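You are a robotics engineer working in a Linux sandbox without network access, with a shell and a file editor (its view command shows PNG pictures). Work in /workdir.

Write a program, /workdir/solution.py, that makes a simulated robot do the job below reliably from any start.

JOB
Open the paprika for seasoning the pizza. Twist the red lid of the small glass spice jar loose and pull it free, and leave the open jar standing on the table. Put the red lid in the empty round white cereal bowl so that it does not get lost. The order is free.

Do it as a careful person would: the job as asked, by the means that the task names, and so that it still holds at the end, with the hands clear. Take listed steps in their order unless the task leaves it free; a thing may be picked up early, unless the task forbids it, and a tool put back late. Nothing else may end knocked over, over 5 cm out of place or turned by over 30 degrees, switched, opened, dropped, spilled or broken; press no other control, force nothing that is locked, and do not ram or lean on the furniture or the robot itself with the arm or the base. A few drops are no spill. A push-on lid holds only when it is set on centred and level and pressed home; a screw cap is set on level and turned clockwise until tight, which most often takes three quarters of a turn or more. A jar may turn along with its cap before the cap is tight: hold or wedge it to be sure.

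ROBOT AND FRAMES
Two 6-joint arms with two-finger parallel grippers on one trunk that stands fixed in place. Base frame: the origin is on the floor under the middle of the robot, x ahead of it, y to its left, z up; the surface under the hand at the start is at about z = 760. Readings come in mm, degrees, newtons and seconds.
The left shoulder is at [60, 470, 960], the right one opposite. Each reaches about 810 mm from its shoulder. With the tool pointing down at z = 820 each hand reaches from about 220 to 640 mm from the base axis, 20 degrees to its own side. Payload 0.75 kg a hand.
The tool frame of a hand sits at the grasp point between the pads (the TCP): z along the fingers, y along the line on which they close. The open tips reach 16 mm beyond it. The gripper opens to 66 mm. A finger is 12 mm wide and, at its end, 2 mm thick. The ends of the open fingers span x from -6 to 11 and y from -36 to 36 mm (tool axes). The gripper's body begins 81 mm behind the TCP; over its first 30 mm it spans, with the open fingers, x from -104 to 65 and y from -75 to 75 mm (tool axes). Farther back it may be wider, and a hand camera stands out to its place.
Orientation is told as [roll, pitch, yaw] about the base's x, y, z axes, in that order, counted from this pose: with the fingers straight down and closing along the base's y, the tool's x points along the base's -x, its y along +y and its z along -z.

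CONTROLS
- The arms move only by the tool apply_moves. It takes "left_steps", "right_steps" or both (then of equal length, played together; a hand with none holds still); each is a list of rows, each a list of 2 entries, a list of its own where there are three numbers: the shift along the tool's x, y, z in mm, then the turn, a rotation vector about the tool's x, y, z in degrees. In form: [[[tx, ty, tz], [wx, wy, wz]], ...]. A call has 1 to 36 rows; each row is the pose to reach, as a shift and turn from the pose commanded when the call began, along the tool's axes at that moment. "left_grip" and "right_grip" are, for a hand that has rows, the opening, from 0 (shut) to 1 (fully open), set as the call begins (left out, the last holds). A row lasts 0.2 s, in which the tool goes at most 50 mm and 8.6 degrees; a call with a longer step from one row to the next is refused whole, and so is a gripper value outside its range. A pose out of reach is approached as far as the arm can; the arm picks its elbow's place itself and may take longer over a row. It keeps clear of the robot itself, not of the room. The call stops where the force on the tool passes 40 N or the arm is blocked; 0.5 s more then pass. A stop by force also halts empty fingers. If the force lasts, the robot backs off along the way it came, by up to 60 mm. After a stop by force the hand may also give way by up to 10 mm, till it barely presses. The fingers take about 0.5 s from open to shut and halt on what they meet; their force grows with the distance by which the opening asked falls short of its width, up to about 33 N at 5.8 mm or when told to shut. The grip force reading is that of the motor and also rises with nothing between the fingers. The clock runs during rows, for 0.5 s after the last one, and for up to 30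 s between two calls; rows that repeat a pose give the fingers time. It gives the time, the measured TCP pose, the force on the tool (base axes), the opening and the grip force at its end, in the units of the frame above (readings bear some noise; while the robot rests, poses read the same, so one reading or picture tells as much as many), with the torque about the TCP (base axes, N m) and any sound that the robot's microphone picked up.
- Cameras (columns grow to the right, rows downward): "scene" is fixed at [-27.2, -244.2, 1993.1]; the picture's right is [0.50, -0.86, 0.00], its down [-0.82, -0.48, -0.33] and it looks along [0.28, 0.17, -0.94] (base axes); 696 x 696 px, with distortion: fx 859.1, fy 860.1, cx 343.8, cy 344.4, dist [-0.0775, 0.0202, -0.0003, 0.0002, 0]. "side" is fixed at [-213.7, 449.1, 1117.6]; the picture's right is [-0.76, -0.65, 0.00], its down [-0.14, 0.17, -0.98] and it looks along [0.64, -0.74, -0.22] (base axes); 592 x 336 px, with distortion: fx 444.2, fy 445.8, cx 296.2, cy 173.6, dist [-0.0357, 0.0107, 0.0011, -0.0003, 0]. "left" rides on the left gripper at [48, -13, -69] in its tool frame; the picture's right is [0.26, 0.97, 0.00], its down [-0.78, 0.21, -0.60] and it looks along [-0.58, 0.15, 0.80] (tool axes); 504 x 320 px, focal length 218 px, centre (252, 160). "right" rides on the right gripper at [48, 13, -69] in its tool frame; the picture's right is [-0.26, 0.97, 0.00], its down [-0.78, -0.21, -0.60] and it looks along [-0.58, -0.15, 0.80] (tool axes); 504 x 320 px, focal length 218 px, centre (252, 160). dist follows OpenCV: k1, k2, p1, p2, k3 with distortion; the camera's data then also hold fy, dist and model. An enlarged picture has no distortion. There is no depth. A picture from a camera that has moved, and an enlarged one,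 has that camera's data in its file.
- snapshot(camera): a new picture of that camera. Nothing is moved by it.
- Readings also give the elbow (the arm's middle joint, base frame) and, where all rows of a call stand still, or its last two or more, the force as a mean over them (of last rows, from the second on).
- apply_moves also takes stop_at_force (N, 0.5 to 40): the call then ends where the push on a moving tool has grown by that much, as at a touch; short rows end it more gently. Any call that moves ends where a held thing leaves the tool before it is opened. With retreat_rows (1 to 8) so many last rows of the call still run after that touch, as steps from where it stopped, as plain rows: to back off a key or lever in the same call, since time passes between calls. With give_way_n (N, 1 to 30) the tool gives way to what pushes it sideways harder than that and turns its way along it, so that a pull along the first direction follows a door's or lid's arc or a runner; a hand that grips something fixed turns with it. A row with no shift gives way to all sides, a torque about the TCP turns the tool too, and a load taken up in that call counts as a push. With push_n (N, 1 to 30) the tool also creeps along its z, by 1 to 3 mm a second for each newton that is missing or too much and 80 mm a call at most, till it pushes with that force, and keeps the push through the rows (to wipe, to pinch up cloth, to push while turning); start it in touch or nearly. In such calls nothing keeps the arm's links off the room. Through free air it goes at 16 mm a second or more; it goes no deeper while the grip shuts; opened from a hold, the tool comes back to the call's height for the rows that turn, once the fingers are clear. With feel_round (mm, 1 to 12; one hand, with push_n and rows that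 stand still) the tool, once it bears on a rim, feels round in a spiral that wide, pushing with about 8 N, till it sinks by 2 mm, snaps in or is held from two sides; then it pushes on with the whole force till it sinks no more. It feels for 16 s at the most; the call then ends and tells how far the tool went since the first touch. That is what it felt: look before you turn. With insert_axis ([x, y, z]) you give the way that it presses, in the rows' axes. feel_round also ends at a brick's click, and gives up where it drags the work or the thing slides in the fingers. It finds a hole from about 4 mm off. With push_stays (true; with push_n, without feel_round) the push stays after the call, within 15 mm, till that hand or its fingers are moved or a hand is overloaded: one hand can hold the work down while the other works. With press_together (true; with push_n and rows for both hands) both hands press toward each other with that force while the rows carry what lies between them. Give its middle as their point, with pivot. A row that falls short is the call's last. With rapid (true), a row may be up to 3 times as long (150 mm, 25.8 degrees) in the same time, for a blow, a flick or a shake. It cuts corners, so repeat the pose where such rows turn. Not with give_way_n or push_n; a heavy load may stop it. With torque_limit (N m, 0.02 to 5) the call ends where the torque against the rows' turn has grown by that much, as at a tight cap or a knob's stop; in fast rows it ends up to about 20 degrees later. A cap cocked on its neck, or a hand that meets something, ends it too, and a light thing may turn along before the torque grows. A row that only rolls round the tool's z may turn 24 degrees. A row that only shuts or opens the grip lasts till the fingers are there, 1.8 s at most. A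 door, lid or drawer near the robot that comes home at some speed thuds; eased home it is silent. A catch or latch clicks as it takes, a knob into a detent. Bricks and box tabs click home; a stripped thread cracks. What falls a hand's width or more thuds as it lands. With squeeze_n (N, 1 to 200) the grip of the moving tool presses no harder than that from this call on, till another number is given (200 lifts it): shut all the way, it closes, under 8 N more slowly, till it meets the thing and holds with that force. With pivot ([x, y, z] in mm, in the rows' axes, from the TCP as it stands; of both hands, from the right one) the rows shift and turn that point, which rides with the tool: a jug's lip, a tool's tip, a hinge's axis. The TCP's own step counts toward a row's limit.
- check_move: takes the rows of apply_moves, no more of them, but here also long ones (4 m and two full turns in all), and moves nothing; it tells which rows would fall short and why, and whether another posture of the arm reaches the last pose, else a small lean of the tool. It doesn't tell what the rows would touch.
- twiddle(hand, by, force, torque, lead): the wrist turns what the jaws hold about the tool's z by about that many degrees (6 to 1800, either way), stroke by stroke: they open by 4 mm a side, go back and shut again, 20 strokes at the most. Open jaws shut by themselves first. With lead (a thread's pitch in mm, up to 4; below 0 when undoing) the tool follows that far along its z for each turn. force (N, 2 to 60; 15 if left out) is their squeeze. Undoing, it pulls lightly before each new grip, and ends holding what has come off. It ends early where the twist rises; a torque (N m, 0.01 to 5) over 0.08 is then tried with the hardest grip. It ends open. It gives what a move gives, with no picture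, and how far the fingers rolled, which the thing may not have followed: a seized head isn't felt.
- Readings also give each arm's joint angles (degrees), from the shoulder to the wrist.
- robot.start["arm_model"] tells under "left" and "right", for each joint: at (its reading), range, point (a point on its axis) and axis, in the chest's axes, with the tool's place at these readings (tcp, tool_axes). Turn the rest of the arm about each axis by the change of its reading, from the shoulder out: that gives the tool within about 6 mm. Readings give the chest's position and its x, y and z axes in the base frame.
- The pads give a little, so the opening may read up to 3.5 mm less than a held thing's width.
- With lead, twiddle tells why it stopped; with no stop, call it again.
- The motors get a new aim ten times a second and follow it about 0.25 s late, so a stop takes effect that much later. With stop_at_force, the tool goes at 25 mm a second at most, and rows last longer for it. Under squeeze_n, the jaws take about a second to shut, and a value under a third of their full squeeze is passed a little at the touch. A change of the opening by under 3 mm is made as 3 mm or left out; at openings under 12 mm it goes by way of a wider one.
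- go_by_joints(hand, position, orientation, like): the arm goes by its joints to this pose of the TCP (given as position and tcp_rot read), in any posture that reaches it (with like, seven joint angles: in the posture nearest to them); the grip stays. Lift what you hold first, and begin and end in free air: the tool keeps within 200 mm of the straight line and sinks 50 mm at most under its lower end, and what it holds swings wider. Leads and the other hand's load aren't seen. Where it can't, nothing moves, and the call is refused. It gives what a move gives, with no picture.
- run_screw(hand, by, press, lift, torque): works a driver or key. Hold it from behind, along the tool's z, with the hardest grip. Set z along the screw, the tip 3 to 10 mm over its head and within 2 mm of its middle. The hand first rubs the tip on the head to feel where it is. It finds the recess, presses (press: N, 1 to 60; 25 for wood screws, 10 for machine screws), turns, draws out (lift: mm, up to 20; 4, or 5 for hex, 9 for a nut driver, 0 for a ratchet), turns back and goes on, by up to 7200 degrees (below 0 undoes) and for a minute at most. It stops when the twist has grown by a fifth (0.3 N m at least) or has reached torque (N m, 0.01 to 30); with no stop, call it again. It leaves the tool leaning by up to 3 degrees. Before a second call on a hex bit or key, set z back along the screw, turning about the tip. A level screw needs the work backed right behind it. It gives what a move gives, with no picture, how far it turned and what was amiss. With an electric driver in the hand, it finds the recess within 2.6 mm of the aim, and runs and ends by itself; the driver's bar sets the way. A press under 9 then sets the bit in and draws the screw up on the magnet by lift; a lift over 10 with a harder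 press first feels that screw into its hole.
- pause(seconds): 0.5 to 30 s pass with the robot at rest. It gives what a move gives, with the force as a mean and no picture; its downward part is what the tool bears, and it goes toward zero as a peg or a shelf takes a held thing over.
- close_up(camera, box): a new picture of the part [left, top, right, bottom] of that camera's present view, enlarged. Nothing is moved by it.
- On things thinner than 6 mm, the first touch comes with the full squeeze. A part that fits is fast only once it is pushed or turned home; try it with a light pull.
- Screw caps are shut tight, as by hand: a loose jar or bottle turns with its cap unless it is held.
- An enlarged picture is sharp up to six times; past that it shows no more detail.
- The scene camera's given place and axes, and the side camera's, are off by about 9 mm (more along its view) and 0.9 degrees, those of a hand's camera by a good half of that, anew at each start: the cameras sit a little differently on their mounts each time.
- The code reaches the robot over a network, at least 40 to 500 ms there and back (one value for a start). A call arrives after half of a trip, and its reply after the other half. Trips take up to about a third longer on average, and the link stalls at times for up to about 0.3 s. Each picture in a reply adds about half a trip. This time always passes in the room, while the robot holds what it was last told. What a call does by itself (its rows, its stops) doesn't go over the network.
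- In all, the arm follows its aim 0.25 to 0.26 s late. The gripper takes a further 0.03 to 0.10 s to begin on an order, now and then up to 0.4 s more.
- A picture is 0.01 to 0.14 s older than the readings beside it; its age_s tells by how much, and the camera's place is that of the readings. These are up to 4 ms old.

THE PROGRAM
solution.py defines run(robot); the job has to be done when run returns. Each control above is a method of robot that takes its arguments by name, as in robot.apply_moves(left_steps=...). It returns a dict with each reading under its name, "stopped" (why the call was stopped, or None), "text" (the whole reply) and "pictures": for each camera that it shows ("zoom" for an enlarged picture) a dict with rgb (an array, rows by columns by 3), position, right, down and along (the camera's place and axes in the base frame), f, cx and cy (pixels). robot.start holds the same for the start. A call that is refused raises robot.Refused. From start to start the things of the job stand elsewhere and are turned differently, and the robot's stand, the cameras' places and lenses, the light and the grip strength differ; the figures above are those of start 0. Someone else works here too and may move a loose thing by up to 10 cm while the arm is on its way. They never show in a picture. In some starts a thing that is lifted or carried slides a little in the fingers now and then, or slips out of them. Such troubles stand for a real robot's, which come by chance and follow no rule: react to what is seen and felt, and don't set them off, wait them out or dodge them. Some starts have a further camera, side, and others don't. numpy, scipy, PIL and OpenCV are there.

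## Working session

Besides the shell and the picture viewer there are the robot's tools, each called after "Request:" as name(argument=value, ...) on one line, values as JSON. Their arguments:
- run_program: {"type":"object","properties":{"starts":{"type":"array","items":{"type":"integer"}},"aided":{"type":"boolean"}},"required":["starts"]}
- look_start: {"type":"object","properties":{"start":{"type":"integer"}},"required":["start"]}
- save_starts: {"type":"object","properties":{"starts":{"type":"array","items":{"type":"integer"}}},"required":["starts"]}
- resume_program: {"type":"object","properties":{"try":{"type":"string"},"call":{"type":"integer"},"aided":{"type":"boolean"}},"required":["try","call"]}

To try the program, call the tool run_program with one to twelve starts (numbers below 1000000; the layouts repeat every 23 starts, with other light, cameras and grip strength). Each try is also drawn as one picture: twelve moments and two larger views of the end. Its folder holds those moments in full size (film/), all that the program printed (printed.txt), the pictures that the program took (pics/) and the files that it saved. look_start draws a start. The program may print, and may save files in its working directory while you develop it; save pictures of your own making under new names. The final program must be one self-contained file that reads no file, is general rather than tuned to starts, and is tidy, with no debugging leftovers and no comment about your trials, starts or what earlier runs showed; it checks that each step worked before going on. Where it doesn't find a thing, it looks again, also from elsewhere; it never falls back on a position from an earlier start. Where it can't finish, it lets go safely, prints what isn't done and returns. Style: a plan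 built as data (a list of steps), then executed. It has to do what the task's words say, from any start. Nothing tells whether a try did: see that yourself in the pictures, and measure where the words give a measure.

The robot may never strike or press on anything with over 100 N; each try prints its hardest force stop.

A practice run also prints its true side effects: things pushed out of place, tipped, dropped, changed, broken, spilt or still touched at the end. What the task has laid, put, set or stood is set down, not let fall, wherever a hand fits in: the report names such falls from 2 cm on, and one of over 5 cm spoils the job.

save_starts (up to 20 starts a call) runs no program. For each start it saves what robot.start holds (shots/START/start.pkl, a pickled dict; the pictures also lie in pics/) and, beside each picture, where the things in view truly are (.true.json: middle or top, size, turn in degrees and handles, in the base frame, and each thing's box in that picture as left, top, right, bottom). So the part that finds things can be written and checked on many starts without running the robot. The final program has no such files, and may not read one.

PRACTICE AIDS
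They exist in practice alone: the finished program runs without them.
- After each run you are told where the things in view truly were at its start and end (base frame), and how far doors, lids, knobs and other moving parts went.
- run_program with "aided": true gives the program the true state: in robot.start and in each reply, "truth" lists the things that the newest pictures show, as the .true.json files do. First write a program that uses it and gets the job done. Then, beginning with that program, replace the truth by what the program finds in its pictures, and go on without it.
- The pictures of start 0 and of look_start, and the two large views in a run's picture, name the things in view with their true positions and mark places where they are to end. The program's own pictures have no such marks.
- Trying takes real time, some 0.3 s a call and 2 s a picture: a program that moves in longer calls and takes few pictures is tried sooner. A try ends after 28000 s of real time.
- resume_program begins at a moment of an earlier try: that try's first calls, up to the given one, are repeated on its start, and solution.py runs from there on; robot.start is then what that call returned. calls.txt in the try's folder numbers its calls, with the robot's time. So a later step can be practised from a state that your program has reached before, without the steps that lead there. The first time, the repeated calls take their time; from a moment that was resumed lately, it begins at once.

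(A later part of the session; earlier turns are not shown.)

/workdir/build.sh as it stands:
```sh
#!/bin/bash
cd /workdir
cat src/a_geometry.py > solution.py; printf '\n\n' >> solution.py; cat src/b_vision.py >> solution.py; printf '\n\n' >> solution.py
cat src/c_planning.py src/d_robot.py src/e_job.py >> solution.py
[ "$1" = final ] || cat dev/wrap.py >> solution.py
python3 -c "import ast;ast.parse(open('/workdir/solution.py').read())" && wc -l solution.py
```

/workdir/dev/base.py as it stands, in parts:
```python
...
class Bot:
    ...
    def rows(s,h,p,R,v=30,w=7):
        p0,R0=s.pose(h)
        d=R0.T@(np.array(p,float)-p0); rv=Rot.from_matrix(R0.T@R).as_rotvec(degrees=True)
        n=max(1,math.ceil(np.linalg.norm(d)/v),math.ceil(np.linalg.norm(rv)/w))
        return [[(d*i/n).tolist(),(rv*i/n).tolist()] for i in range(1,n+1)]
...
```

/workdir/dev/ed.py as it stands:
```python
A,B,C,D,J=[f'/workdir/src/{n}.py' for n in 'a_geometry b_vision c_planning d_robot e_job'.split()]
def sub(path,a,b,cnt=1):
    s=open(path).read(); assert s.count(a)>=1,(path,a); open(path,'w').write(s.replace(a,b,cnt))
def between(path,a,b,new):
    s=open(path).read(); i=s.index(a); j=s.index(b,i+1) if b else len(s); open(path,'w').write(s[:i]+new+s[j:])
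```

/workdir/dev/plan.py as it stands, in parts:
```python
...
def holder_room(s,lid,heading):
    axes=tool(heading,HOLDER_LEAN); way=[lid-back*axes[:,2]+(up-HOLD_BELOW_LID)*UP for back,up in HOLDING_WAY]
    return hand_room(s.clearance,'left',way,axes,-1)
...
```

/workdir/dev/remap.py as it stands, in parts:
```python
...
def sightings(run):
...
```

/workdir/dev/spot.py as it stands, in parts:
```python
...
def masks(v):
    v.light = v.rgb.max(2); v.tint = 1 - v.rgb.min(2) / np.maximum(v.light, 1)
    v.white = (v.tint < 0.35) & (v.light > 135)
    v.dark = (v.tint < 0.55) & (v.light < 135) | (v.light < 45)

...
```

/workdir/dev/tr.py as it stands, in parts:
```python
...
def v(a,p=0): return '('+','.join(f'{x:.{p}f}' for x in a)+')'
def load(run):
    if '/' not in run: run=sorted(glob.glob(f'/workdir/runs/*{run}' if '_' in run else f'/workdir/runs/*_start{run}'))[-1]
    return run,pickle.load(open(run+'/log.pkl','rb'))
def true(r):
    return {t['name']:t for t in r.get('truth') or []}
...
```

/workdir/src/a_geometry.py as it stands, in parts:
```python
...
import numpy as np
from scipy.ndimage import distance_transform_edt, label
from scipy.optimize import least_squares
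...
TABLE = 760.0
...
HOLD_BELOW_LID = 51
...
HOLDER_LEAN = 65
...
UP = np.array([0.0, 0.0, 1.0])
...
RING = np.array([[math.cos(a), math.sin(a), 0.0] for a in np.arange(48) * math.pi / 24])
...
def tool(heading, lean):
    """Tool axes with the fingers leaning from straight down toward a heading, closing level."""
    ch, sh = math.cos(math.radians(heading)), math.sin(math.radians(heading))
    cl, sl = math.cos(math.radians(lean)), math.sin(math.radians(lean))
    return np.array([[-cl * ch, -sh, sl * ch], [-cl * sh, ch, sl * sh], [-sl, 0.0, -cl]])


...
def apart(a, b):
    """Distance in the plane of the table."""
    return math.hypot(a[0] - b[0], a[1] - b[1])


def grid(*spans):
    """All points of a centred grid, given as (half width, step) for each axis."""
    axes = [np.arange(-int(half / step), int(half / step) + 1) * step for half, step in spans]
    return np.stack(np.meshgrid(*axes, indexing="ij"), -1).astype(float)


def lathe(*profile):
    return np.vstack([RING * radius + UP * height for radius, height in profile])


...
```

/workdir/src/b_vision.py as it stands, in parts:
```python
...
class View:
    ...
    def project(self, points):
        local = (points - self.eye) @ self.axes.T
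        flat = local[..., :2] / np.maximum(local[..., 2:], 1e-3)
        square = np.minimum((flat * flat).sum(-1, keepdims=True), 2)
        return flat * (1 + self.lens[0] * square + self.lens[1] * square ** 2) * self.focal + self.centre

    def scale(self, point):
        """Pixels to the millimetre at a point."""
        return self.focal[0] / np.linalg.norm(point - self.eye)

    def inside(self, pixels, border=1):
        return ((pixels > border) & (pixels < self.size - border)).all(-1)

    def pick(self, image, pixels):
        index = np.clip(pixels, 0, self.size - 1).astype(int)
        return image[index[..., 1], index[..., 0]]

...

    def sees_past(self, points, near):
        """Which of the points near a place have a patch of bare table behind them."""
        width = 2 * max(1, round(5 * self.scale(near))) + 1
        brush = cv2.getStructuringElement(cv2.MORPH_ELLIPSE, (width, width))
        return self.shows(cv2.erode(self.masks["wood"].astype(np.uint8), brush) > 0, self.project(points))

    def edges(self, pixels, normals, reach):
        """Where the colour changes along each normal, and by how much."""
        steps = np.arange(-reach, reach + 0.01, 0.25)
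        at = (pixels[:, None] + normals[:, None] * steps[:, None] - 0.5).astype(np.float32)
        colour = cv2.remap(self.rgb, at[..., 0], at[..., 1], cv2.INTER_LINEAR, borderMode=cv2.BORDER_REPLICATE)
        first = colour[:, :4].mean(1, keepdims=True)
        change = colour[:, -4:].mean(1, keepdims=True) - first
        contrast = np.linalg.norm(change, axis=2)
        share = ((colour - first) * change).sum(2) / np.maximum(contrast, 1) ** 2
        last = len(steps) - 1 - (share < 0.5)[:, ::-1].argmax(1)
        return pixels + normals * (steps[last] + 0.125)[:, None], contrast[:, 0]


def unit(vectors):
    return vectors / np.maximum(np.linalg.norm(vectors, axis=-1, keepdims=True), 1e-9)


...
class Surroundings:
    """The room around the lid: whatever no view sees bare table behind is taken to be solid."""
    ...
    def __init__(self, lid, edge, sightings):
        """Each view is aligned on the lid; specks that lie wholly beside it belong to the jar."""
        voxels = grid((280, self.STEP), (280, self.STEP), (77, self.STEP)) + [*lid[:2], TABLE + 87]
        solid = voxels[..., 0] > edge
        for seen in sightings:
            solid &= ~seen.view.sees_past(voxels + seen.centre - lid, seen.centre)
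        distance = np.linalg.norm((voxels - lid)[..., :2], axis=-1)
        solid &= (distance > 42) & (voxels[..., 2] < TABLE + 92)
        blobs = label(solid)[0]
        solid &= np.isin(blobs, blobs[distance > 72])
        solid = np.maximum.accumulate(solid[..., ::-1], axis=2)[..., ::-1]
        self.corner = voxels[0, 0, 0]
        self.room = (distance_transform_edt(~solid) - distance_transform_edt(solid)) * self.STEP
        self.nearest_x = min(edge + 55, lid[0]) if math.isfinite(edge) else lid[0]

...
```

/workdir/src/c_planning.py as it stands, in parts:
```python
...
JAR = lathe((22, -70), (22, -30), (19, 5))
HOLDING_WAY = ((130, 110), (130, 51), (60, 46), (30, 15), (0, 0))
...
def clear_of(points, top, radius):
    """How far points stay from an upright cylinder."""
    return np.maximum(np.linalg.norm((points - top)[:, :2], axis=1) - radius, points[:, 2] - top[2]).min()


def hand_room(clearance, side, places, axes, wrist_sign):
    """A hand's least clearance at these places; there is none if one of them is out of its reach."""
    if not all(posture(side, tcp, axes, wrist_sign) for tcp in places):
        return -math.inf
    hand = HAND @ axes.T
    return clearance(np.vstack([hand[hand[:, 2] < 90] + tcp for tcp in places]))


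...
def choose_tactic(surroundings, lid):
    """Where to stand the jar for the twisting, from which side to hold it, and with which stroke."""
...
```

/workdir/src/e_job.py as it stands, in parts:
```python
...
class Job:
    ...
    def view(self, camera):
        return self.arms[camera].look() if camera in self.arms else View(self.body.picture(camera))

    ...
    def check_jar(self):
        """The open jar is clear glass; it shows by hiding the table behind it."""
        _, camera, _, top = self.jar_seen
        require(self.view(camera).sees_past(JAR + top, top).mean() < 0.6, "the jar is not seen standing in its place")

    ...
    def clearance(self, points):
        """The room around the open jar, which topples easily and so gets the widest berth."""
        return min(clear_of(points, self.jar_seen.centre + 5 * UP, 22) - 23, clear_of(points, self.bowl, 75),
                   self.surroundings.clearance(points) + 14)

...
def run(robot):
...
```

View /tmp/m.png

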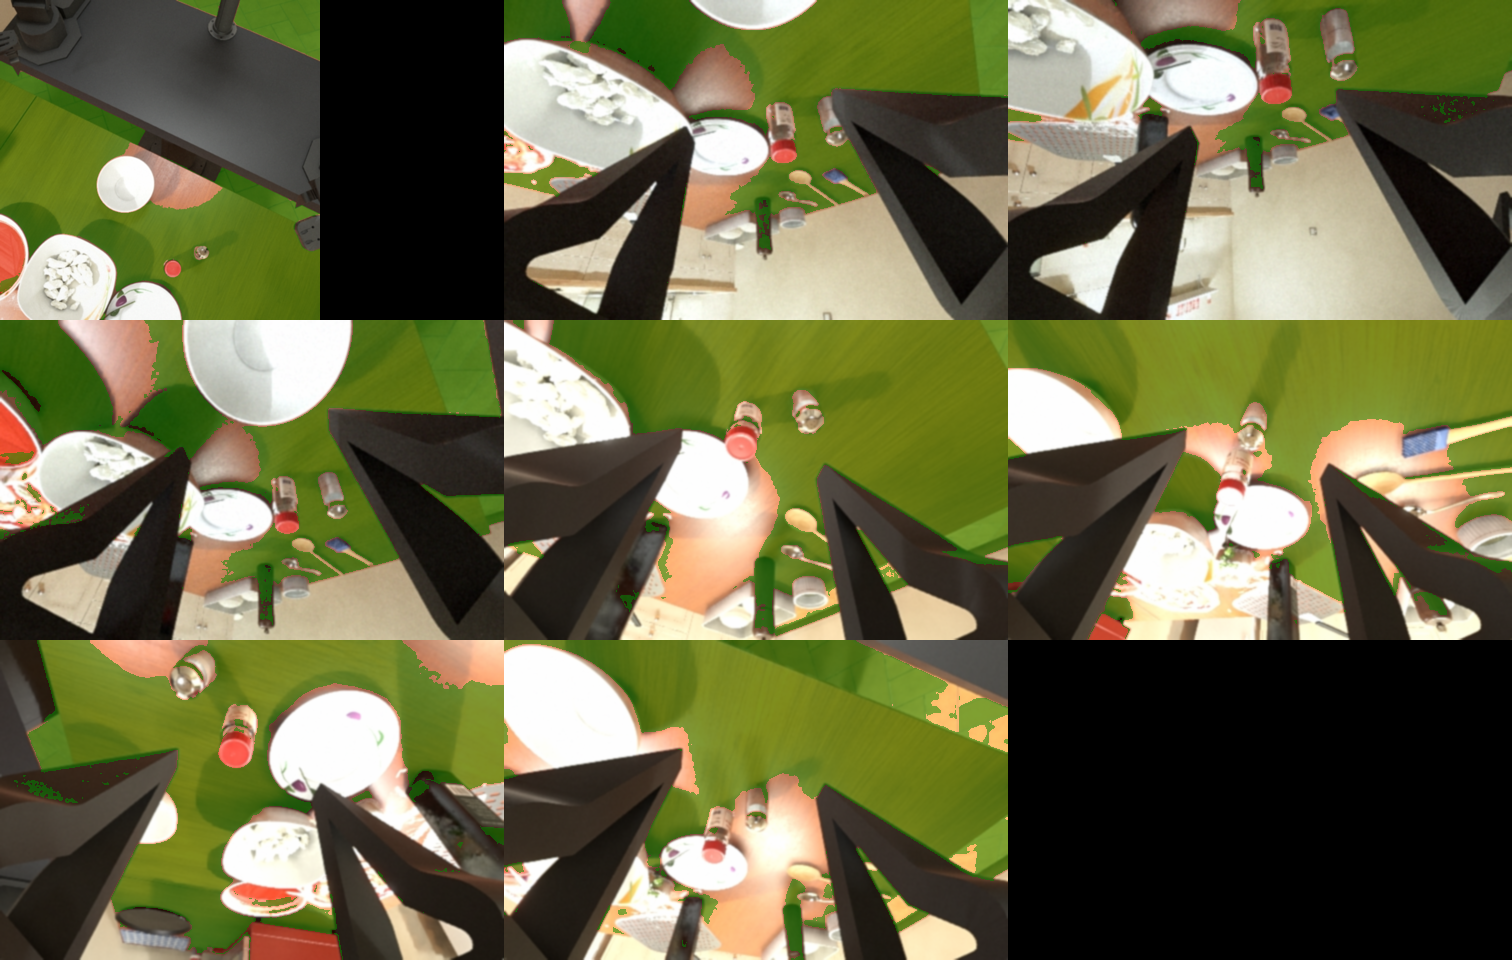

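```bash
cd /workdir && cat > dev/open_test.py <<'EOF'
import sys; sys.path.insert(0,'/workdir/dev')
from remap import *
import plan
from scipy.ndimage import binary_opening
from multiprocessing import Pool
def build(lid,edge,S,brush,keep_label=True):
    s=Surroundings.__new__(Surroundings); STEP=7
    voxels = grid((280, STEP), (280, STEP), (77, STEP)) + [*lid[:2], TABLE + 87]
    solid = voxels[..., 0] > edge
    for seen in S: solid &= ~seen.view.sees_past(voxels + seen.centre - lid, seen.centre)
    distance = np.linalg.norm((voxels - lid)[..., :2], axis=-1)
    solid &= (distance > 42) & (voxels[..., 2] < TABLE + 92)
    if brush: solid=binary_opening(solid,np.ones(brush))
    if keep_label:
        blobs = label(solid)[0]; solid &= np.isin(blobs, blobs[distance > 72])
    solid = np.maximum.accumulate(solid[..., ::-1], axis=2)[..., ::-1]
    s.corner = voxels[0, 0, 0]; s.room = (distance_transform_edt(~solid) - distance_transform_edt(solid)) * STEP
    s.nearest_x = min(edge + 55, lid[0]) if math.isfinite(edge) else lid[0]
    return s
def one(run):
    lid,edge,S,t=sightings(run); _,L=load(run); T={}
    for l in L:
        for k,x in true(l[2]).items(): T.setdefault(k,x)
    off=lid-np.array(T['lid']['centre']); off[2]=0
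    sh=np.array(T['salt shaker']['centre'])+off; bw=np.array(T['small bowl']['centre'])+off
    SH=lathe(*[(19,h) for h in (-30,0,20,40)])+sh; BW=lathe((75,32))+bw
    out=run
    for brush in (None,(2,2,2),(3,3,2),(3,3,3)):
        s=build(lid,edge,S,brush); tac=choose_tactic(s,lid)
        cov=lambda P: max(s.clearance(p[None]) for p in P if abs(p-lid)[:2].max()<275)
        axes=tool(tac.heading,HOLDER_LEAN); way=[lid+tac.shift-back*axes[:,2]+(up-HOLD_BELOW_LID)*UP for back,up in HOLDING_WAY]
        tr_=hand_room(lambda P:min(clear_of(P,sh+44*UP,20),clear_of(P,bw+34*UP,75)),'left',way,axes,-1)
        out+=f" | c{tac.cost:.0f} {v(tac.shift[:2])} h{tac.heading} room {holder_room(s,lid+tac.shift,tac.heading):.0f}/{tr_:.0f} cov {cov(SH):.0f},{cov(BW):.0f}"
    return out
if __name__=='__main__':
    runs=sorted(r.split('/')[-1] for p in sys.argv[1:] for r in glob.glob(f'/workdir/runs/{p}*'))
    with Pool(4) as P:
        for o in P.imap(one,runs): print(o)
EOF
nproc; python3 -c "
import sys; sys.path.insert(0,'dev')
from tr import *
r,L=load('031_start344'); print({k:v for k,v in true(L[0][2]).get('salt shaker',{}).items()})"; time python3 dev/open_test.py 031
```

```text
2
{'name': 'salt shaker', 'centre': [420.0, 220.0, 804.0], 'size': [42.0, 42.0, 88.0], 'yaw': -90.0, 'tilt': 0, 'foot_top_z': [760.0, 848.0]}
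031_start282 | c126 (-200,-20) h-90 room 35/33 cov 12,14 | c123 (-180,-20) h-80 room 28/30 cov 12,14 | c122 (-180,-20) h-80 room 31/30 cov 14,14 | c121 (-180,-20) h-80 room 31/30 cov 14,16
031_start298 | c178 (-200,-60) h-100 room 29/15 cov 10,24 | c160 (-200,-80) h-80 room 31/41 cov 10,24 | c158 (-200,-80) h-80 room 31/41 cov 14,24 | c157 (-200,-80) h-90 room 28/34 cov 14,24
031_start321 | c202 (-180,-80) h-80 room 28/37 cov 10,25 | c188 (-180,-80) h-90 room 28/16 cov 10,25 | c183 (-180,-80) h-90 room 28/16 cov 10,25 | c173 (-180,-60) h-80 room 35/33 cov 14,25
031_start325 | c120 (-140,-100) h-60 room 35/33 cov 10,7 | c120 (-140,-100) h-60 room 36/33 cov 12,7 | c118 (-140,-80) h-60 room 29/23 cov 12,7 | c118 (-140,-80) h-60 room 29/23 cov 12,7
031_start328 | c191 (-180,-20) h-90 room 14/13 cov 10,14 | c106 (-200,-40) h-90 room 35/33 cov 10,25 | c106 (-200,-40) h-90 room 35/33 cov 10,30 | c106 (-200,-40) h-90 room 38/33 cov 10,35
031_start344 | c221 (-20,-140) h-80 room 10/8 cov 10,25 | c178 (-180,-60) h-80 room 35/33 cov 10,25 | c163 (-200,-80) h-90 room 28/34 cov 14,25 | c163 (-200,-80) h-90 room 28/34 cov 14,25
031_start351 | c120 (-180,-20) h-80 room 28/30 cov 14,10 | c120 (-180,-20) h-80 room 28/30 cov 14,14 | c103 (-180,-20) h-80 room 31/30 cov 14,14 | c103 (-180,-20) h-80 room 31/30 cov 14,14
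031_start367 | c303 (-40,-120) h-90 room 7/-2 cov 10,23 | c202 (-200,-60) h-90 room 35/36 cov 10,25 | c179 (-200,-60) h-90 room 35/36 cov 10,25 | c179 (-200,-60) h-90 room 35/36 cov 10,25
031_start413 | c254 (-160,-60) h-80 room 14/13 cov 10,25 | c239 (-160,-60) h-80 room 14/13 cov 10,25 | c178 (-180,-60) h-80 room 35/33 cov 10,25 | c178 (-180,-60) h-80 room 35/33 cov 10,25
real	0m27.203s
user	0m49.862s
sys	0m1.070s
```

```bash
cd /workdir && ls shots | head -30 | tr '\n' ' '; cat > dev/open_test2.py <<'EOF'
import sys; sys.path.insert(0,'/workdir/dev')
from open_test import *
TR={}
for d in glob.glob('/workdir/shots/*'):
    n=os.path.basename(d)
    if not n.isdigit(): continue
    for f in glob.glob(d+'/**/*.true.json',recursive=True):
        J=json.load(open(f)); J=J if isinstance(J,list) else J.get('things',J)
        for t in J: TR.setdefault(int(n)%23,{}).setdefault(t['name'],np.array(t['centre'],float))
def two(run):
    try: lid,edge,S,t=sightings(run)
    except Exception as e: return f'{run} skip {type(e).__name__}'
    T=TR[int(run.split('start')[1])%23]; off=lid-T['lid']; off[2]=0
    if np.linalg.norm(off)>25: return f'{run} jar moved'
    sh=T['salt shaker']+off; bw=T['small bowl']+off; out=f'{run} d{apart(sh,lid):.0f}'
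    for brush in (None,(3,3,2)):
        s=build(lid,edge,S,brush); tac=choose_tactic(s,lid)
        c=[s.clearance((sh+h*UP)[None]) for h in (0,30)] if abs(sh-lid)[:2].max()<270 else [np.nan]*2
        axes=tool(tac.heading,HOLDER_LEAN); way=[lid+tac.shift-back*axes[:,2]+(up-HOLD_BELOW_LID)*UP for back,up in HOLDING_WAY]
        tr_=hand_room(lambda P:min(clear_of(P,sh+44*UP,21),clear_of(P,bw+34*UP,75)),'left',way,axes,-1)
        out+=f" | c{tac.cost:.0f} {v(tac.shift[:2])} h{tac.heading} room {holder_room(s,lid+tac.shift,tac.heading):.0f}/{tr_:.0f} core {v(c)}"
    return out
if __name__=='__main__':
    runs=sorted(r.split('/')[-1] for p in sys.argv[1:] for r in glob.glob(f'/workdir/runs/{p}*'))
    with Pool(2) as P:
        for o in P.imap(two,runs): print(o)
EOF
time python3 dev/open_test2.py 026 027 028 030
```

```text
0 1 10 11 12 13 14 15 16 17 18 19 2 20 21 22 23 24 25 26 27 28 29 3 30 31 32 33 34 35 026_start218 d241 | c42 (-20,-40) h-70 room 29/37 core (-7,-7) | c40 (-20,-40) h-70 room 35/37 core (-7,-7)
026_start219 d163 | c45 (-40,-80) h-100 room 31/25 core (-21,-16) | c45 (-40,-80) h-100 room 31/25 core (-14,-14)
026_start221 d200 | c45 (-20,-100) h-90 room 80/60 core (-23,-21) | c45 (-20,-100) h-90 room 83/60 core (-22,-21)
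026_start222 d74 | c89 (-100,-120) h-60 room 31/37 core (-20,-16) | c80 (-60,-120) h-70 room 30/20 core (-20,-14)
026_start234 d187 | c50 (-60,-100) h-100 room 49/45 core (-14,-10) | c50 (-60,-100) h-100 room 56/45 core (-14,-10)
026_start241 d241 | c40 (-40,-20) h-90 room 29/27 core (7,10) | c38 (-40,-20) h-90 room 35/27 core (7,10)
026_start242 d163 | c45 (-40,-80) h-100 room 31/25 core (-20,-17) | c45 (-40,-80) h-100 room 31/25 core (-14,-14)
026_start246 d148 | c90 (-20,-120) h-100 room 28/32 core (-21,-16) | c89 (0,-140) h-80 room 34/40 core (-16,-14)
027_start256 d96 | c240 (-160,-100) h-120 room 7/1 core (-20,-16) | c208 (-160,-100) h-120 room 12/1 core (-20,-14)
027_start257 d187 | c50 (-60,-100) h-100 room 40/45 core (-14,-10) | c50 (-60,-100) h-100 room 68/45 core (-10,-10)
027_start259 d111 | c124 (-200,-20) h-90 room 35/32 core (-20,-17) | c124 (-200,-20) h-90 room 35/32 core (-20,-14)
027_start264 d241 | c38 (-40,-20) h-90 room 32/27 core (-7,-7) | c38 (-40,-20) h-90 room 35/27 core (10,35)
027_start265 d163 | c48 (-20,-100) h-110 room 35/29 core (-21,-20) | c45 (-40,-80) h-100 room 31/25 core (-21,-20)
027_start267 d200 | c45 (-20,-100) h-90 room 33/60 core (-20,-20) | c45 (-20,-100) h-90 room 42/60 core (-20,-20)
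027_start268 d74 | c70 (-120,-100) h-90 room 29/20 core (-20,-16) | c70 (-120,-120) h-90 room 36/27 core (-20,-14)
027_start269 d148 | c74 (-40,-120) h-110 room 31/32 core (-21,-20) | c74 (-40,-120) h-110 room 31/32 core (-21,-16)
027_start270 d306 | c97 (0,0) h-90 room 7/7 core (nan,nan) | c97 (0,0) h-90 room 7/7 core (nan,nan)
027_start272 d137 | c39 (-40,-60) h-90 room 42/41 core (-14,-14) | c39 (-40,-60) h-90 room 42/41 core (-14,-14)
027_start274 d213 | c29 (0,0) h-70 room 36/62 core (-16,-14) | c29 (0,0) h-80 room 30/46 core (-16,-14)
027_start275 d82 | c174 (-200,-80) h-90 room 28/34 core (-20,-20) | c164 (-200,-80) h-90 room 28/34 core (-20,-16)
028_start276 d239 | c11 (0,0) h-90 room 25/21 core (-10,-7) | c0 (0,0) h-90 room 41/21 core (-7,-7)
028_start277 d147 | c3 (0,0) h-60 room 29/34 core (-16,-14) | c3 (0,0) h-60 room 38/34 core (-16,-14)
028_start278 d140 | c39 (-60,-40) h-90 room 34/32 core (-20,-16) | c39 (-60,-40) h-90 room 38/32 core (-20,-16)
028_start279 d96 | c162 (-160,-60) h-60 room 25/29 core (-20,-16) | c118 (-140,-80) h-60 room 30/22 core (-20,-14)
028_start282 d111 | c230 (-20,-100) h-80 room 7/8 core (-20,-17) | c226 (-160,-40) h-100 room 7/6 core (-20,-16)
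028_start287 d241 | c38 (-40,-20) h-90 room 32/27 core (-7,7) | c38 (-40,-20) h-90 room 35/27 core (-7,7)
028_start293 d306 | c97 (0,0) h-90 room 7/7 core (nan,nan) | c97 (0,0) h-90 room 7/7 core (nan,nan)
028_start298 d82 | c239 (-140,-60) h-70 room 10/8 core (-16,-14) | c178 (-200,-60) h-100 room 29/14 core (-16,-14)
028_start299 d239 | c1 (0,0) h-80 room 29/35 core (-10,-10) | c0 (0,0) h-90 room 38/21 core (-10,-7)
028_start305 d111 | c143 (-200,-20) h-90 room 32/32 core (-20,-16) | c136 (-200,0) h-90 room 35/32 core (-20,-16)
028_start310 d241 | c38 (-40,-20) h-90 room 32/27 core (7,7) | c38 (-40,-20) h-90 room 33/27 core (7,29)
028_start321 d82 | c238 (-20,-140) h-80 room 10/8 core (-16,-16) | c210 (-20,-140) h-80 room 10/8 core (-16,-14)
030_start322 d239 | c1 (0,0) h-80 room 30/35 core (-10,-10) | c0 (0,0) h-90 room 35/21 core (-10,-10)
030_start325 d96 | c575 (-80,-80) h-120 room -7/-8 core (-20,-17) | c241 (-120,-80) h-80 room 7/0 core (-20,-14)
030_start328 d111 | c254 (-20,-120) h-80 room 7/7 core (-20,-17) | c239 (-160,0) h-80 room 7/6 core (-20,-16)
030_start333 d241 | c38 (-40,-20) h-90 room 29/27 core (-7,7) | c38 (-40,-20) h-90 room 36/27 core (10,14)
030_start339 d306 | c97 (0,0) h-90 room 7/7 core (nan,nan) | c97 (0,0) h-90 room 7/7 core (nan,nan)
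030_start344 d82 | c261 (-20,-140) h-80 room 10/8 core (-20,-16) | c261 (-20,-140) h-80 room 10/8 core (-16,-14)
030_start351 d111 | c254 (-20,-120) h-80 room 7/7 core (-20,-16) | c191 (-180,0) h-90 room 16/12 core (-20,-14)
030_start367 d82 | c282 (-20,-140) h-80 room 7/8 core (-20,-16) | c234 (-20,-120) h-80 room 7/1 core (-20,-14)
030_start374 d111 | c148 (-200,-20) h-90 room 35/32 core (-20,-17) | c125 (-200,-20) h-90 room 36/32 core (-20,-14)
030_start390 d82 | c168 (-200,-80) h-90 room 28/34 core (-16,-16) | c163 (-200,-80) h-90 room 28/34 core (-16,-14)
030_start413 d82 | c345 (-80,-100) h-120 room 7/2 core (-20,-16) | c221 (-20,-140) h-80 room 10/8 core (-16,-14)
030_start436 d82 | c188 (-200,-80) h-90 room 28/34 core (-16,-16) | c163 (-200,-80) h-90 room 28/34 core (-16,-14)
real	0m45.006s
user	1m24.494s
sys	0m2.047s
```

```bash
cd /workdir && cat > dev/open_test3.py <<'EOF'
import sys; sys.path.insert(0,'/workdir/dev')
from open_test2 import *
def build(lid,edge,S,brush,m0,gh,gs,rot=False):
    s=Surroundings.__new__(Surroundings); STEP=7
    voxels = grid((280, STEP), (280, STEP), (77, STEP)) + [*lid[:2], TABLE + 87]
    solid = voxels[..., 0] > edge
    distance = np.linalg.norm((voxels - lid)[..., :2], axis=-1)
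    for seen in S:
        V=seen.view; hand=seen.camera in('left','right')
        P=voxels + seen.centre - lid
        if rot and hand:
            R=Rotation.align_vectors([unit(seen.centre-V.eye)],[unit(lid-V.eye)])[0].as_matrix()
            P=(voxels-lid)@R.T+seen.centre
        px=V.project(P); bare=distance_transform_edt(V.masks['wood'])
        sc=V.focal[0]/np.linalg.norm(P-V.eye,axis=-1)
        solid &= ~((V.pick(bare,px)>(m0+(gh if hand else gs)*distance)*sc)&V.inside(px))
    solid &= (distance > 42) & (voxels[..., 2] < TABLE + 92)
    if brush: solid=binary_opening(solid,np.ones(brush))
    blobs = label(solid)[0]; solid &= np.isin(blobs, blobs[distance > 72])
    solid = np.maximum.accumulate(solid[..., ::-1], axis=2)[..., ::-1]
    s.corner = voxels[0, 0, 0]; s.room = (distance_transform_edt(~solid) - distance_transform_edt(solid)) * STEP
    s.nearest_x = min(edge + 55, lid[0]) if math.isfinite(edge) else lid[0]
    return s
VAR=eval(os.environ.get('VAR','[]'))
def three(run):
    try: lid,edge,S,t=sightings(run)
    except Exception as e: return None
    T=TR[int(run.split('start')[1])%23]; off=lid-T['lid']; off[2]=0
    if np.linalg.norm(off)>25: return None
    sh=T['salt shaker']+off; bw=T['small bowl']+off; rows=[]
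    real=lambda P:min(clear_of(P,sh+44*UP,21),clear_of(P,bw+34*UP,75))
    for var in VAR:
        s=build(lid,edge,S,*var)
        try: tac=choose_tactic(s,lid)
        except Trouble: rows.append((999,-99,-99,99,99,99)); continue
        c=max(s.clearance((sh+h*UP)[None]) for h in (0,30)) if abs(sh-lid)[:2].max()<270 else np.nan
        rim=max(s.clearance(p[None]) for p in RING*19+sh+20*UP) if abs(sh-lid)[:2].max()<255 else np.nan
        near=[p for p in RING*73+bw+30*UP if apart(p,lid)<apart(bw,lid) and abs(p-lid)[:2].max()<275]
        brim=max([s.clearance(p[None]) for p in near] or [np.nan])
        axes=tool(tac.heading,HOLDER_LEAN); way=[lid+tac.shift-back*axes[:,2]+(up-HOLD_BELOW_LID)*UP for back,up in HOLDING_WAY]
        jr=real(np.vstack([JAR+lid+x*tac.shift for x in np.linspace(.2,1,9)])) if tac.shift.any() else np.nan
        rows.append((tac.cost,hand_room(real,'left',way,axes,-1),jr,c,rim,brim))
    return run,rows
if __name__=='__main__':
    runs=sorted(r.split('/')[-1] for p in sys.argv[1:] for r in glob.glob(f'/workdir/runs/{p}*'))
    with Pool(2) as P: R=[o for o in P.imap(three,runs) if o]
    for j,var in enumerate(VAR):
        M=np.array([r[1][j] for r in R]); print(var,'n',len(M),'cost max',np.sort(M[:,0])[-3:].round(),'\n  true room',np.sort(M[:,1])[:10].round(),'jar room',np.sort(M[:,2])[:5].round(),'\n  core',np.sort(np.nan_to_num(M[:,3],nan=-99))[-6:].round(),'rim',np.sort(np.nan_to_num(M[:,4],nan=-99))[-6:].round(),'bowl rim',np.sort(np.nan_to_num(M[:,5],nan=-99))[-6:].round())
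        print('  tight:',[r[0][4:].replace('start','') for r in R if r[1][j][1]<15])
EOF
export VAR='[(None,5,0,0),((3,3,2),5,0,0),((3,3,2),5,0,0,True),((3,3,2),4,.04,.01),((3,3,2),4,.04,.04),((3,3,2),4,.06,.01),((3,3,2),4,.04,.01,True)]'; time python3 dev/open_test3.py 031; time python3 dev/open_test3.py 026_start241 027_start264 028_start287 028_start310 030_start333 028_start276 028_start299 030_start322 027_start257 026_start218
```

```text
(None, 5, 0, 0) n 9 cost max [230. 239. 303.] 
  true room [-2. 12. 12. 14. 29. 31. 32. 35. 36.] jar room [23. 23. 26. 28. 28.] 
  core [-16. -16. -16. -16. -16. -16.] rim [ 7.  7. 10. 10. 10. 10.] bowl rim [14. 17. 17. 17. 21. 21.]
  tight: ['298', '328', '367', '413']
((3, 3, 2), 5, 0, 0) n 9 cost max [173. 178. 178.] 
  true room [14. 22. 29. 29. 32. 32. 32. 34. 34.] jar room [23. 24. 24. 26. 26.] 
  core [-14. -14. -14. -14. -14. -14.] rim [10. 10. 10. 10. 14. 14.] bowl rim [17. 17. 17. 21. 21. 35.]
  tight: ['367']
((3, 3, 2), 5, 0, 0, True) n 9 cost max [173. 178. 179.] 
  true room [22. 29. 29. 32. 32. 32. 34. 34. 35.] jar room [23. 24. 24. 26. 26.] 
  core [-14. -14. -14. -14. -14. -14.] rim [10. 10. 10. 10. 14. 14.] bowl rim [16. 16. 16. 16. 16. 35.]
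  tight: []
((3, 3, 2), 4, 0.04, 0.01) n 9 cost max [179. 179. 185.] 
  true room [29. 31. 32. 32. 32. 32. 34. 35. 35.] jar room [23. 23. 24. 24. 26.] 
  core [-16. -16. -16. -16. -16. -16.] rim [ 7.  7.  7.  7.  7. 10.] bowl rim [10. 12. 12. 12. 16. 20.]
  tight: []
((3, 3, 2), 4, 0.04, 0.04) n 9 cost max [179. 185. 202.] 
  true room [29. 31. 32. 32. 32. 32. 32. 35. 35.] jar room [23. 23. 24. 24. 24.] 
  core [-16. -16. -16. -16. -16. -16.] rim [ 7.  7.  7.  7.  7. 10.] bowl rim [10. 12. 12. 12. 16. 20.]
  tight: []
((3, 3, 2), 4, 0.06, 0.01) n 9 cost max [185. 217. 235.] 
  true room [29. 31. 32. 32. 32. 32. 35. 35. 36.] jar room [23. 23. 24. 24. 28.] 
  core [-20. -20. -20. -20. -16. -16.] rim [7. 7. 7. 7. 7. 7.] bowl rim [ 7.  7. 10. 10. 10. 10.]
  tight: []
((3, 3, 2), 4, 0.04, 0.01, True) n 9 cost max [179. 185. 213.] 
  true room [29. 31. 32. 32. 32. 32. 34. 35. 35.] jar room [23. 23. 24. 24. 26.] 
  core [-17. -16. -16. -16. -16. -14.] rim [ 7.  7.  7.  7.  7. 10.] bowl rim [ 7. 10. 10. 10. 12. 16.]
  tight: []
(None, 5, 0, 0) n 10 cost max [38. 42. 50.] 
  true room [22. 27. 27. 27. 27. 27. 35. 35. 37. 45.] jar room [68. 70. 70. 70. 70.] 
  core [-7. -7.  7.  7.  7. 10.] rim [20. 20. 20. 21. 25. 30.] bowl rim [ 7. 14. 16. 20. 20. 20.]
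  tight: []
((3, 3, 2), 5, 0, 0) n 10 cost max [38. 40. 50.] 
  true room [21. 21. 21. 27. 27. 27. 27. 27. 37. 45.] jar room [68. 70. 70. 70. 70.] 
  core [ 10.  10.  14.  14.  35. 101.] rim [ 23.  25.  31.  31.  56. 126.] bowl rim [14. 20. 20. 25. 25. 25.]
  tight: []
((3, 3, 2), 5, 0, 0, True) n 10 cost max [38. 40. 50.] 
  true room [21. 21. 21. 27. 27. 27. 27. 27. 37. 45.] jar room [68. 70. 70. 70. 70.] 
  core [ 7. 10. 12. 16. 21. 21.] rim [22. 22. 26. 26. 26. 26.] bowl rim [10. 20. 21. 22. 25. 25.]
  tight: []
((3, 3, 2), 4, 0.04, 0.01) n 10 cost max [38. 40. 50.] 
  true room [27. 27. 27. 27. 27. 35. 35. 35. 37. 45.] jar room [68. 70. 70. 70. 70.] 
  core [-7. -7. -7. -7. -7. -7.] rim [16. 16. 16. 16. 20. 22.] bowl rim [ 7. 14. 14. 16. 20. 20.]
  tight: []
((3, 3, 2), 4, 0.04, 0.04) n 10 cost max [41. 44. 50.] 
  true room [27. 27. 27. 27. 35. 35. 37. 39. 45. 54.] jar room [60. 68. 70. 70. 70.] 
  core [-7. -7. -7. -7. -7. -7.] rim [16. 16. 16. 16. 20. 22.] bowl rim [ 7. 14. 14. 16. 20. 20.]
  tight: []
((3, 3, 2), 4, 0.06, 0.01) n 10 cost max [38. 47. 50.] 
  true room [22. 27. 27. 27. 27. 27. 45. 51. 54. 54.] jar room [70. 70. 70. 70. 70.] 
  core [-10. -10.  -7.  -7.  -7.  -7.] rim [14. 14. 14. 16. 17. 20.] bowl rim [ 7.  7. 10. 14. 16. 16.]
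  tight: []
((3, 3, 2), 4, 0.04, 0.01, True) n 10 cost max [38. 40. 50.] 
  true room [27. 27. 27. 27. 27. 35. 35. 35. 37. 45.] jar room [68. 70. 70. 70. 70.] 
  core [-7. -7. -7.  7.  7.  7.] rim [14. 14. 16. 16. 20. 22.] bowl rim [ 7. 14. 14. 16. 20. 20.]
  tight: []
real	0m47.727s
user	1m32.879s
sys	0m0.585s

real	0m31.856s
user	0m57.622s
sys	0m0.566s
```

```bash
cd /workdir && export VAR='[((3,3,2),4,.05,.05),((3,3,2),4,.06,.06),((3,3,2),5,.06,.015),((2,2,2),4,.05,.05),((3,3,3),4,.06,.06)]'; time python3 dev/open_test3.py 031; time python3 dev/open_test3.py 026 027 028 030
```

```text
((3, 3, 2), 4, 0.05, 0.05) n 9 cost max [185. 235. 263.] 
  true room [ 9. 31. 32. 32. 32. 32. 32. 35. 35.] jar room [20. 23. 23. 24. 24.] 
  core [-20. -20. -20. -16. -16. -16.] rim [7. 7. 7. 7. 7. 7.] bowl rim [10. 10. 10. 10. 12. 16.]
  tight: ['344']
((3, 3, 2), 4, 0.06, 0.06) n 9 cost max [235. 242. 272.] 
  true room [ 8. 12. 31. 32. 32. 32. 32. 35. 35.] jar room [23. 23. 24. 26. 33.] 
  core [-20. -20. -20. -20. -16. -16.] rim [7. 7. 7. 7. 7. 7.] bowl rim [ 7.  7. 10. 10. 10. 10.]
  tight: ['344', '413']
((3, 3, 2), 5, 0.06, 0.015) n 9 cost max [217. 235. 254.] 
  true room [15. 29. 31. 32. 32. 32. 35. 35. 36.] jar room [23. 23. 24. 28. 28.] 
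  core [-20. -20. -20. -20. -20. -20.] rim [7. 7. 7. 7. 7. 7.] bowl rim [ 7.  7.  7. 10. 10. 10.]
  tight: []
((2, 2, 2), 4, 0.05, 0.05) n 9 cost max [272. 555. 578.] 
  true room [ 8. 12. 29. 31. 32. 32. 32. 32. 35.] jar room [18. 23. 24. 26. 33.] 
  core [-20. -20. -20. -17. -17. -17.] rim [7. 7. 7. 7. 7. 7.] bowl rim [ 7. 10. 10. 10. 10. 12.]
  tight: ['321', '344']
((3, 3, 3), 4, 0.06, 0.06) n 9 cost max [185. 235. 242.] 
  true room [12. 31. 32. 32. 32. 32. 32. 35. 35.] jar room [23. 23. 24. 24. 26.] 
  core [-20. -20. -20. -20. -16. -16.] rim [7. 7. 7. 7. 7. 7.] bowl rim [ 7.  7. 10. 10. 10. 10.]
  tight: ['413']
((3, 3, 2), 4, 0.05, 0.05) n 44 cost max [575. 595. 620.] 
  true room [-8. -0.  1.  1.  1.  1.  7.  7.  7.  8.] jar room [20. 23. 23. 24. 33.] 
  core [-7. -7. -7. -7. -7. -7.] rim [14. 16. 16. 16. 20. 20.] bowl rim [14. 16. 16. 21. 21. 21.]
  tight: ['256', '270', '282', '293', '298', '321', '325', '328', '339', '344', '367', '413']
((3, 3, 2), 4, 0.06, 0.06) n 44 cost max [604. 620. 625.] 
  true room [-8.  1.  1.  1.  1.  2.  7.  7.  8.  8.] jar room [20. 23. 23. 24. 26.] 
  core [-10. -10.  -7.  -7.  -7.  -7.] rim [14. 14. 14. 16. 17. 20.] bowl rim [14. 16. 16. 17. 21. 21.]
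  tight: ['256', '270', '282', '298', '321', '325', '328', '339', '344', '367', '413']
((3, 3, 2), 5, 0.06, 0.015) n 44 cost max [285. 575. 600.] 
  true room [-8. -2.  1.  1.  3.  7.  8.  8.  8. 16.] jar room [23. 26. 26. 26. 28.] 
  core [-10. -10. -10.  -7.  -7.  -7.] rim [14. 14. 14. 14. 17. 20.] bowl rim [14. 16. 16. 17. 21. 21.]
  tight: ['256', '282', '321', '325', '328', '339', '344', '367', '413']
((2, 2, 2), 4, 0.05, 0.05) n 44 cost max [595. 620. 645.] 
  true room [-8. -7. -0. -0.  1.  1.  7.  7.  7.  8.] jar room [20. 23. 23. 24. 28.] 
  core [-10.  -7.  -7.  -7.  -7.  -7.] rim [14. 14. 16. 16. 20. 20.] bowl rim [14. 16. 16. 21. 21. 21.]
  tight: ['256', '270', '279', '282', '293', '298', '321', '325', '328', '339', '344', '351', '367', '413']
((3, 3, 3), 4, 0.06, 0.06) n 44 cost max [604. 620. 625.] 
  true room [-8.  1.  1.  1.  1.  2.  7.  7.  8.  8.] jar room [20. 23. 23. 24. 26.] 
  core [-10. -10.  -7.  -7.  -7.  -7.] rim [14. 14. 14. 16. 17. 20.] bowl rim [16. 17. 20. 20. 21. 21.]
  tight: ['256', '270', '282', '298', '321', '325', '328', '339', '344', '367', '413']
real	0m28.479s
user	0m55.880s
sys	0m0.407s

real	1m42.956s
user	3m18.331s
sys	0m1.721s
```

```bash
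cd /workdir && python3 - <<'EOF'
exec(open('/workdir/dev/ed.py').read())
sub(A,'from scipy.ndimage import distance_transform_edt, label','from scipy.ndimage import binary_opening, distance_transform_edt, label')
between(B,'    def scale(self, point):','    def inside(','''    def scale(self, points):
        """Pixels to the millimetre at these points."""
        return self.focal[0] / np.linalg.norm(points - self.eye, axis=-1)

''')
between(B,'    def sees_past(','    def edges(','''    def sees_past(self, points, margin):
        """Which points have bare table behind them, with a margin all round."""
        pixels = self.project(points)
        bare = self.pick(distance_transform_edt(self.masks["wood"]), pixels)
        return self.inside(pixels) & (bare > margin * self.scale(points))

''')
between(B,'        """Each view is aligned on the lid;','        blobs = label(','''        """Each view is aligned on the lid, so it needs a wider margin farther from it.

        Mere slivers come of glare on the table; specks that lie wholly beside the lid belong to the jar.
        """
        voxels = grid((280, self.STEP), (280, self.STEP), (77, self.STEP)) + [*lid[:2], TABLE + 87]
        distance = np.linalg.norm((voxels - lid)[..., :2], axis=-1)
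        solid = (voxels[..., 0] > edge) & (voxels[..., 2] < TABLE + 92) & (distance > 42)
        for seen in sightings:
            solid &= ~seen.view.sees_past(voxels + seen.centre - lid, 4 + 0.04 * distance)
        solid = binary_opening(solid, np.ones((3, 3, 2)))
''')
sub(J,'sees_past(JAR + top, top)','sees_past(JAR + top, 5)')
EOF
./build.sh; python3 - <<'EOF'
import sys; sys.path.insert(0,'/workdir/dev')
from remap import *
import time
for r in ('031_start344','031_start367','031_start413'):
    lid,edge,S,t=sightings(r); t0=time.time(); s=Surroundings(lid,edge,S); t1=time.time(); tac=choose_tactic(s,lid); print(r,round(tac.cost),tac.shift,tac.heading,round(t1-t0,1),round(time.time()-t1,1))
EOF
python3 -c "
for l in range(23): print(l,[s for s in range(437,530) if s%23==l],end='; ')"
```

```text
1009 solution.py
031_start344 178 [-180.  -60.    0.] -80 0.2 1.5
031_start367 202 [-200.  -60.    0.] -90 0.2 1.3
031_start413 178 [-180.  -60.    0.] -80 0.2 1.1
0 [437, 460, 483, 506, 529]; 1 [438, 461, 484, 507]; 2 [439, 462, 485, 508]; 3 [440, 463, 486, 509]; 4 [441, 464, 487, 510]; 5 [442, 465, 488, 511]; 6 [443, 466, 489, 512]; 7 [444, 467, 490, 513]; 8 [445, 468, 491, 514]; 9 [446, 469, 492, 515]; 10 [447, 470, 493, 516]; 11 [448, 471, 494, 517]; 12 [449, 472, 495, 518]; 13 [450, 473, 496, 519]; 14 [451, 474, 497, 520]; 15 [452, 475, 498, 521]; 16 [453, 476, 499, 522]; 17 [454, 477, 500, 523]; 18 [455, 478, 501, 524]; 19 [456, 479, 502, 525]; 20 [457, 480, 503, 526]; 21 [458, 481, 504, 527]; 22 [459, 482, 505, 528]; 
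```

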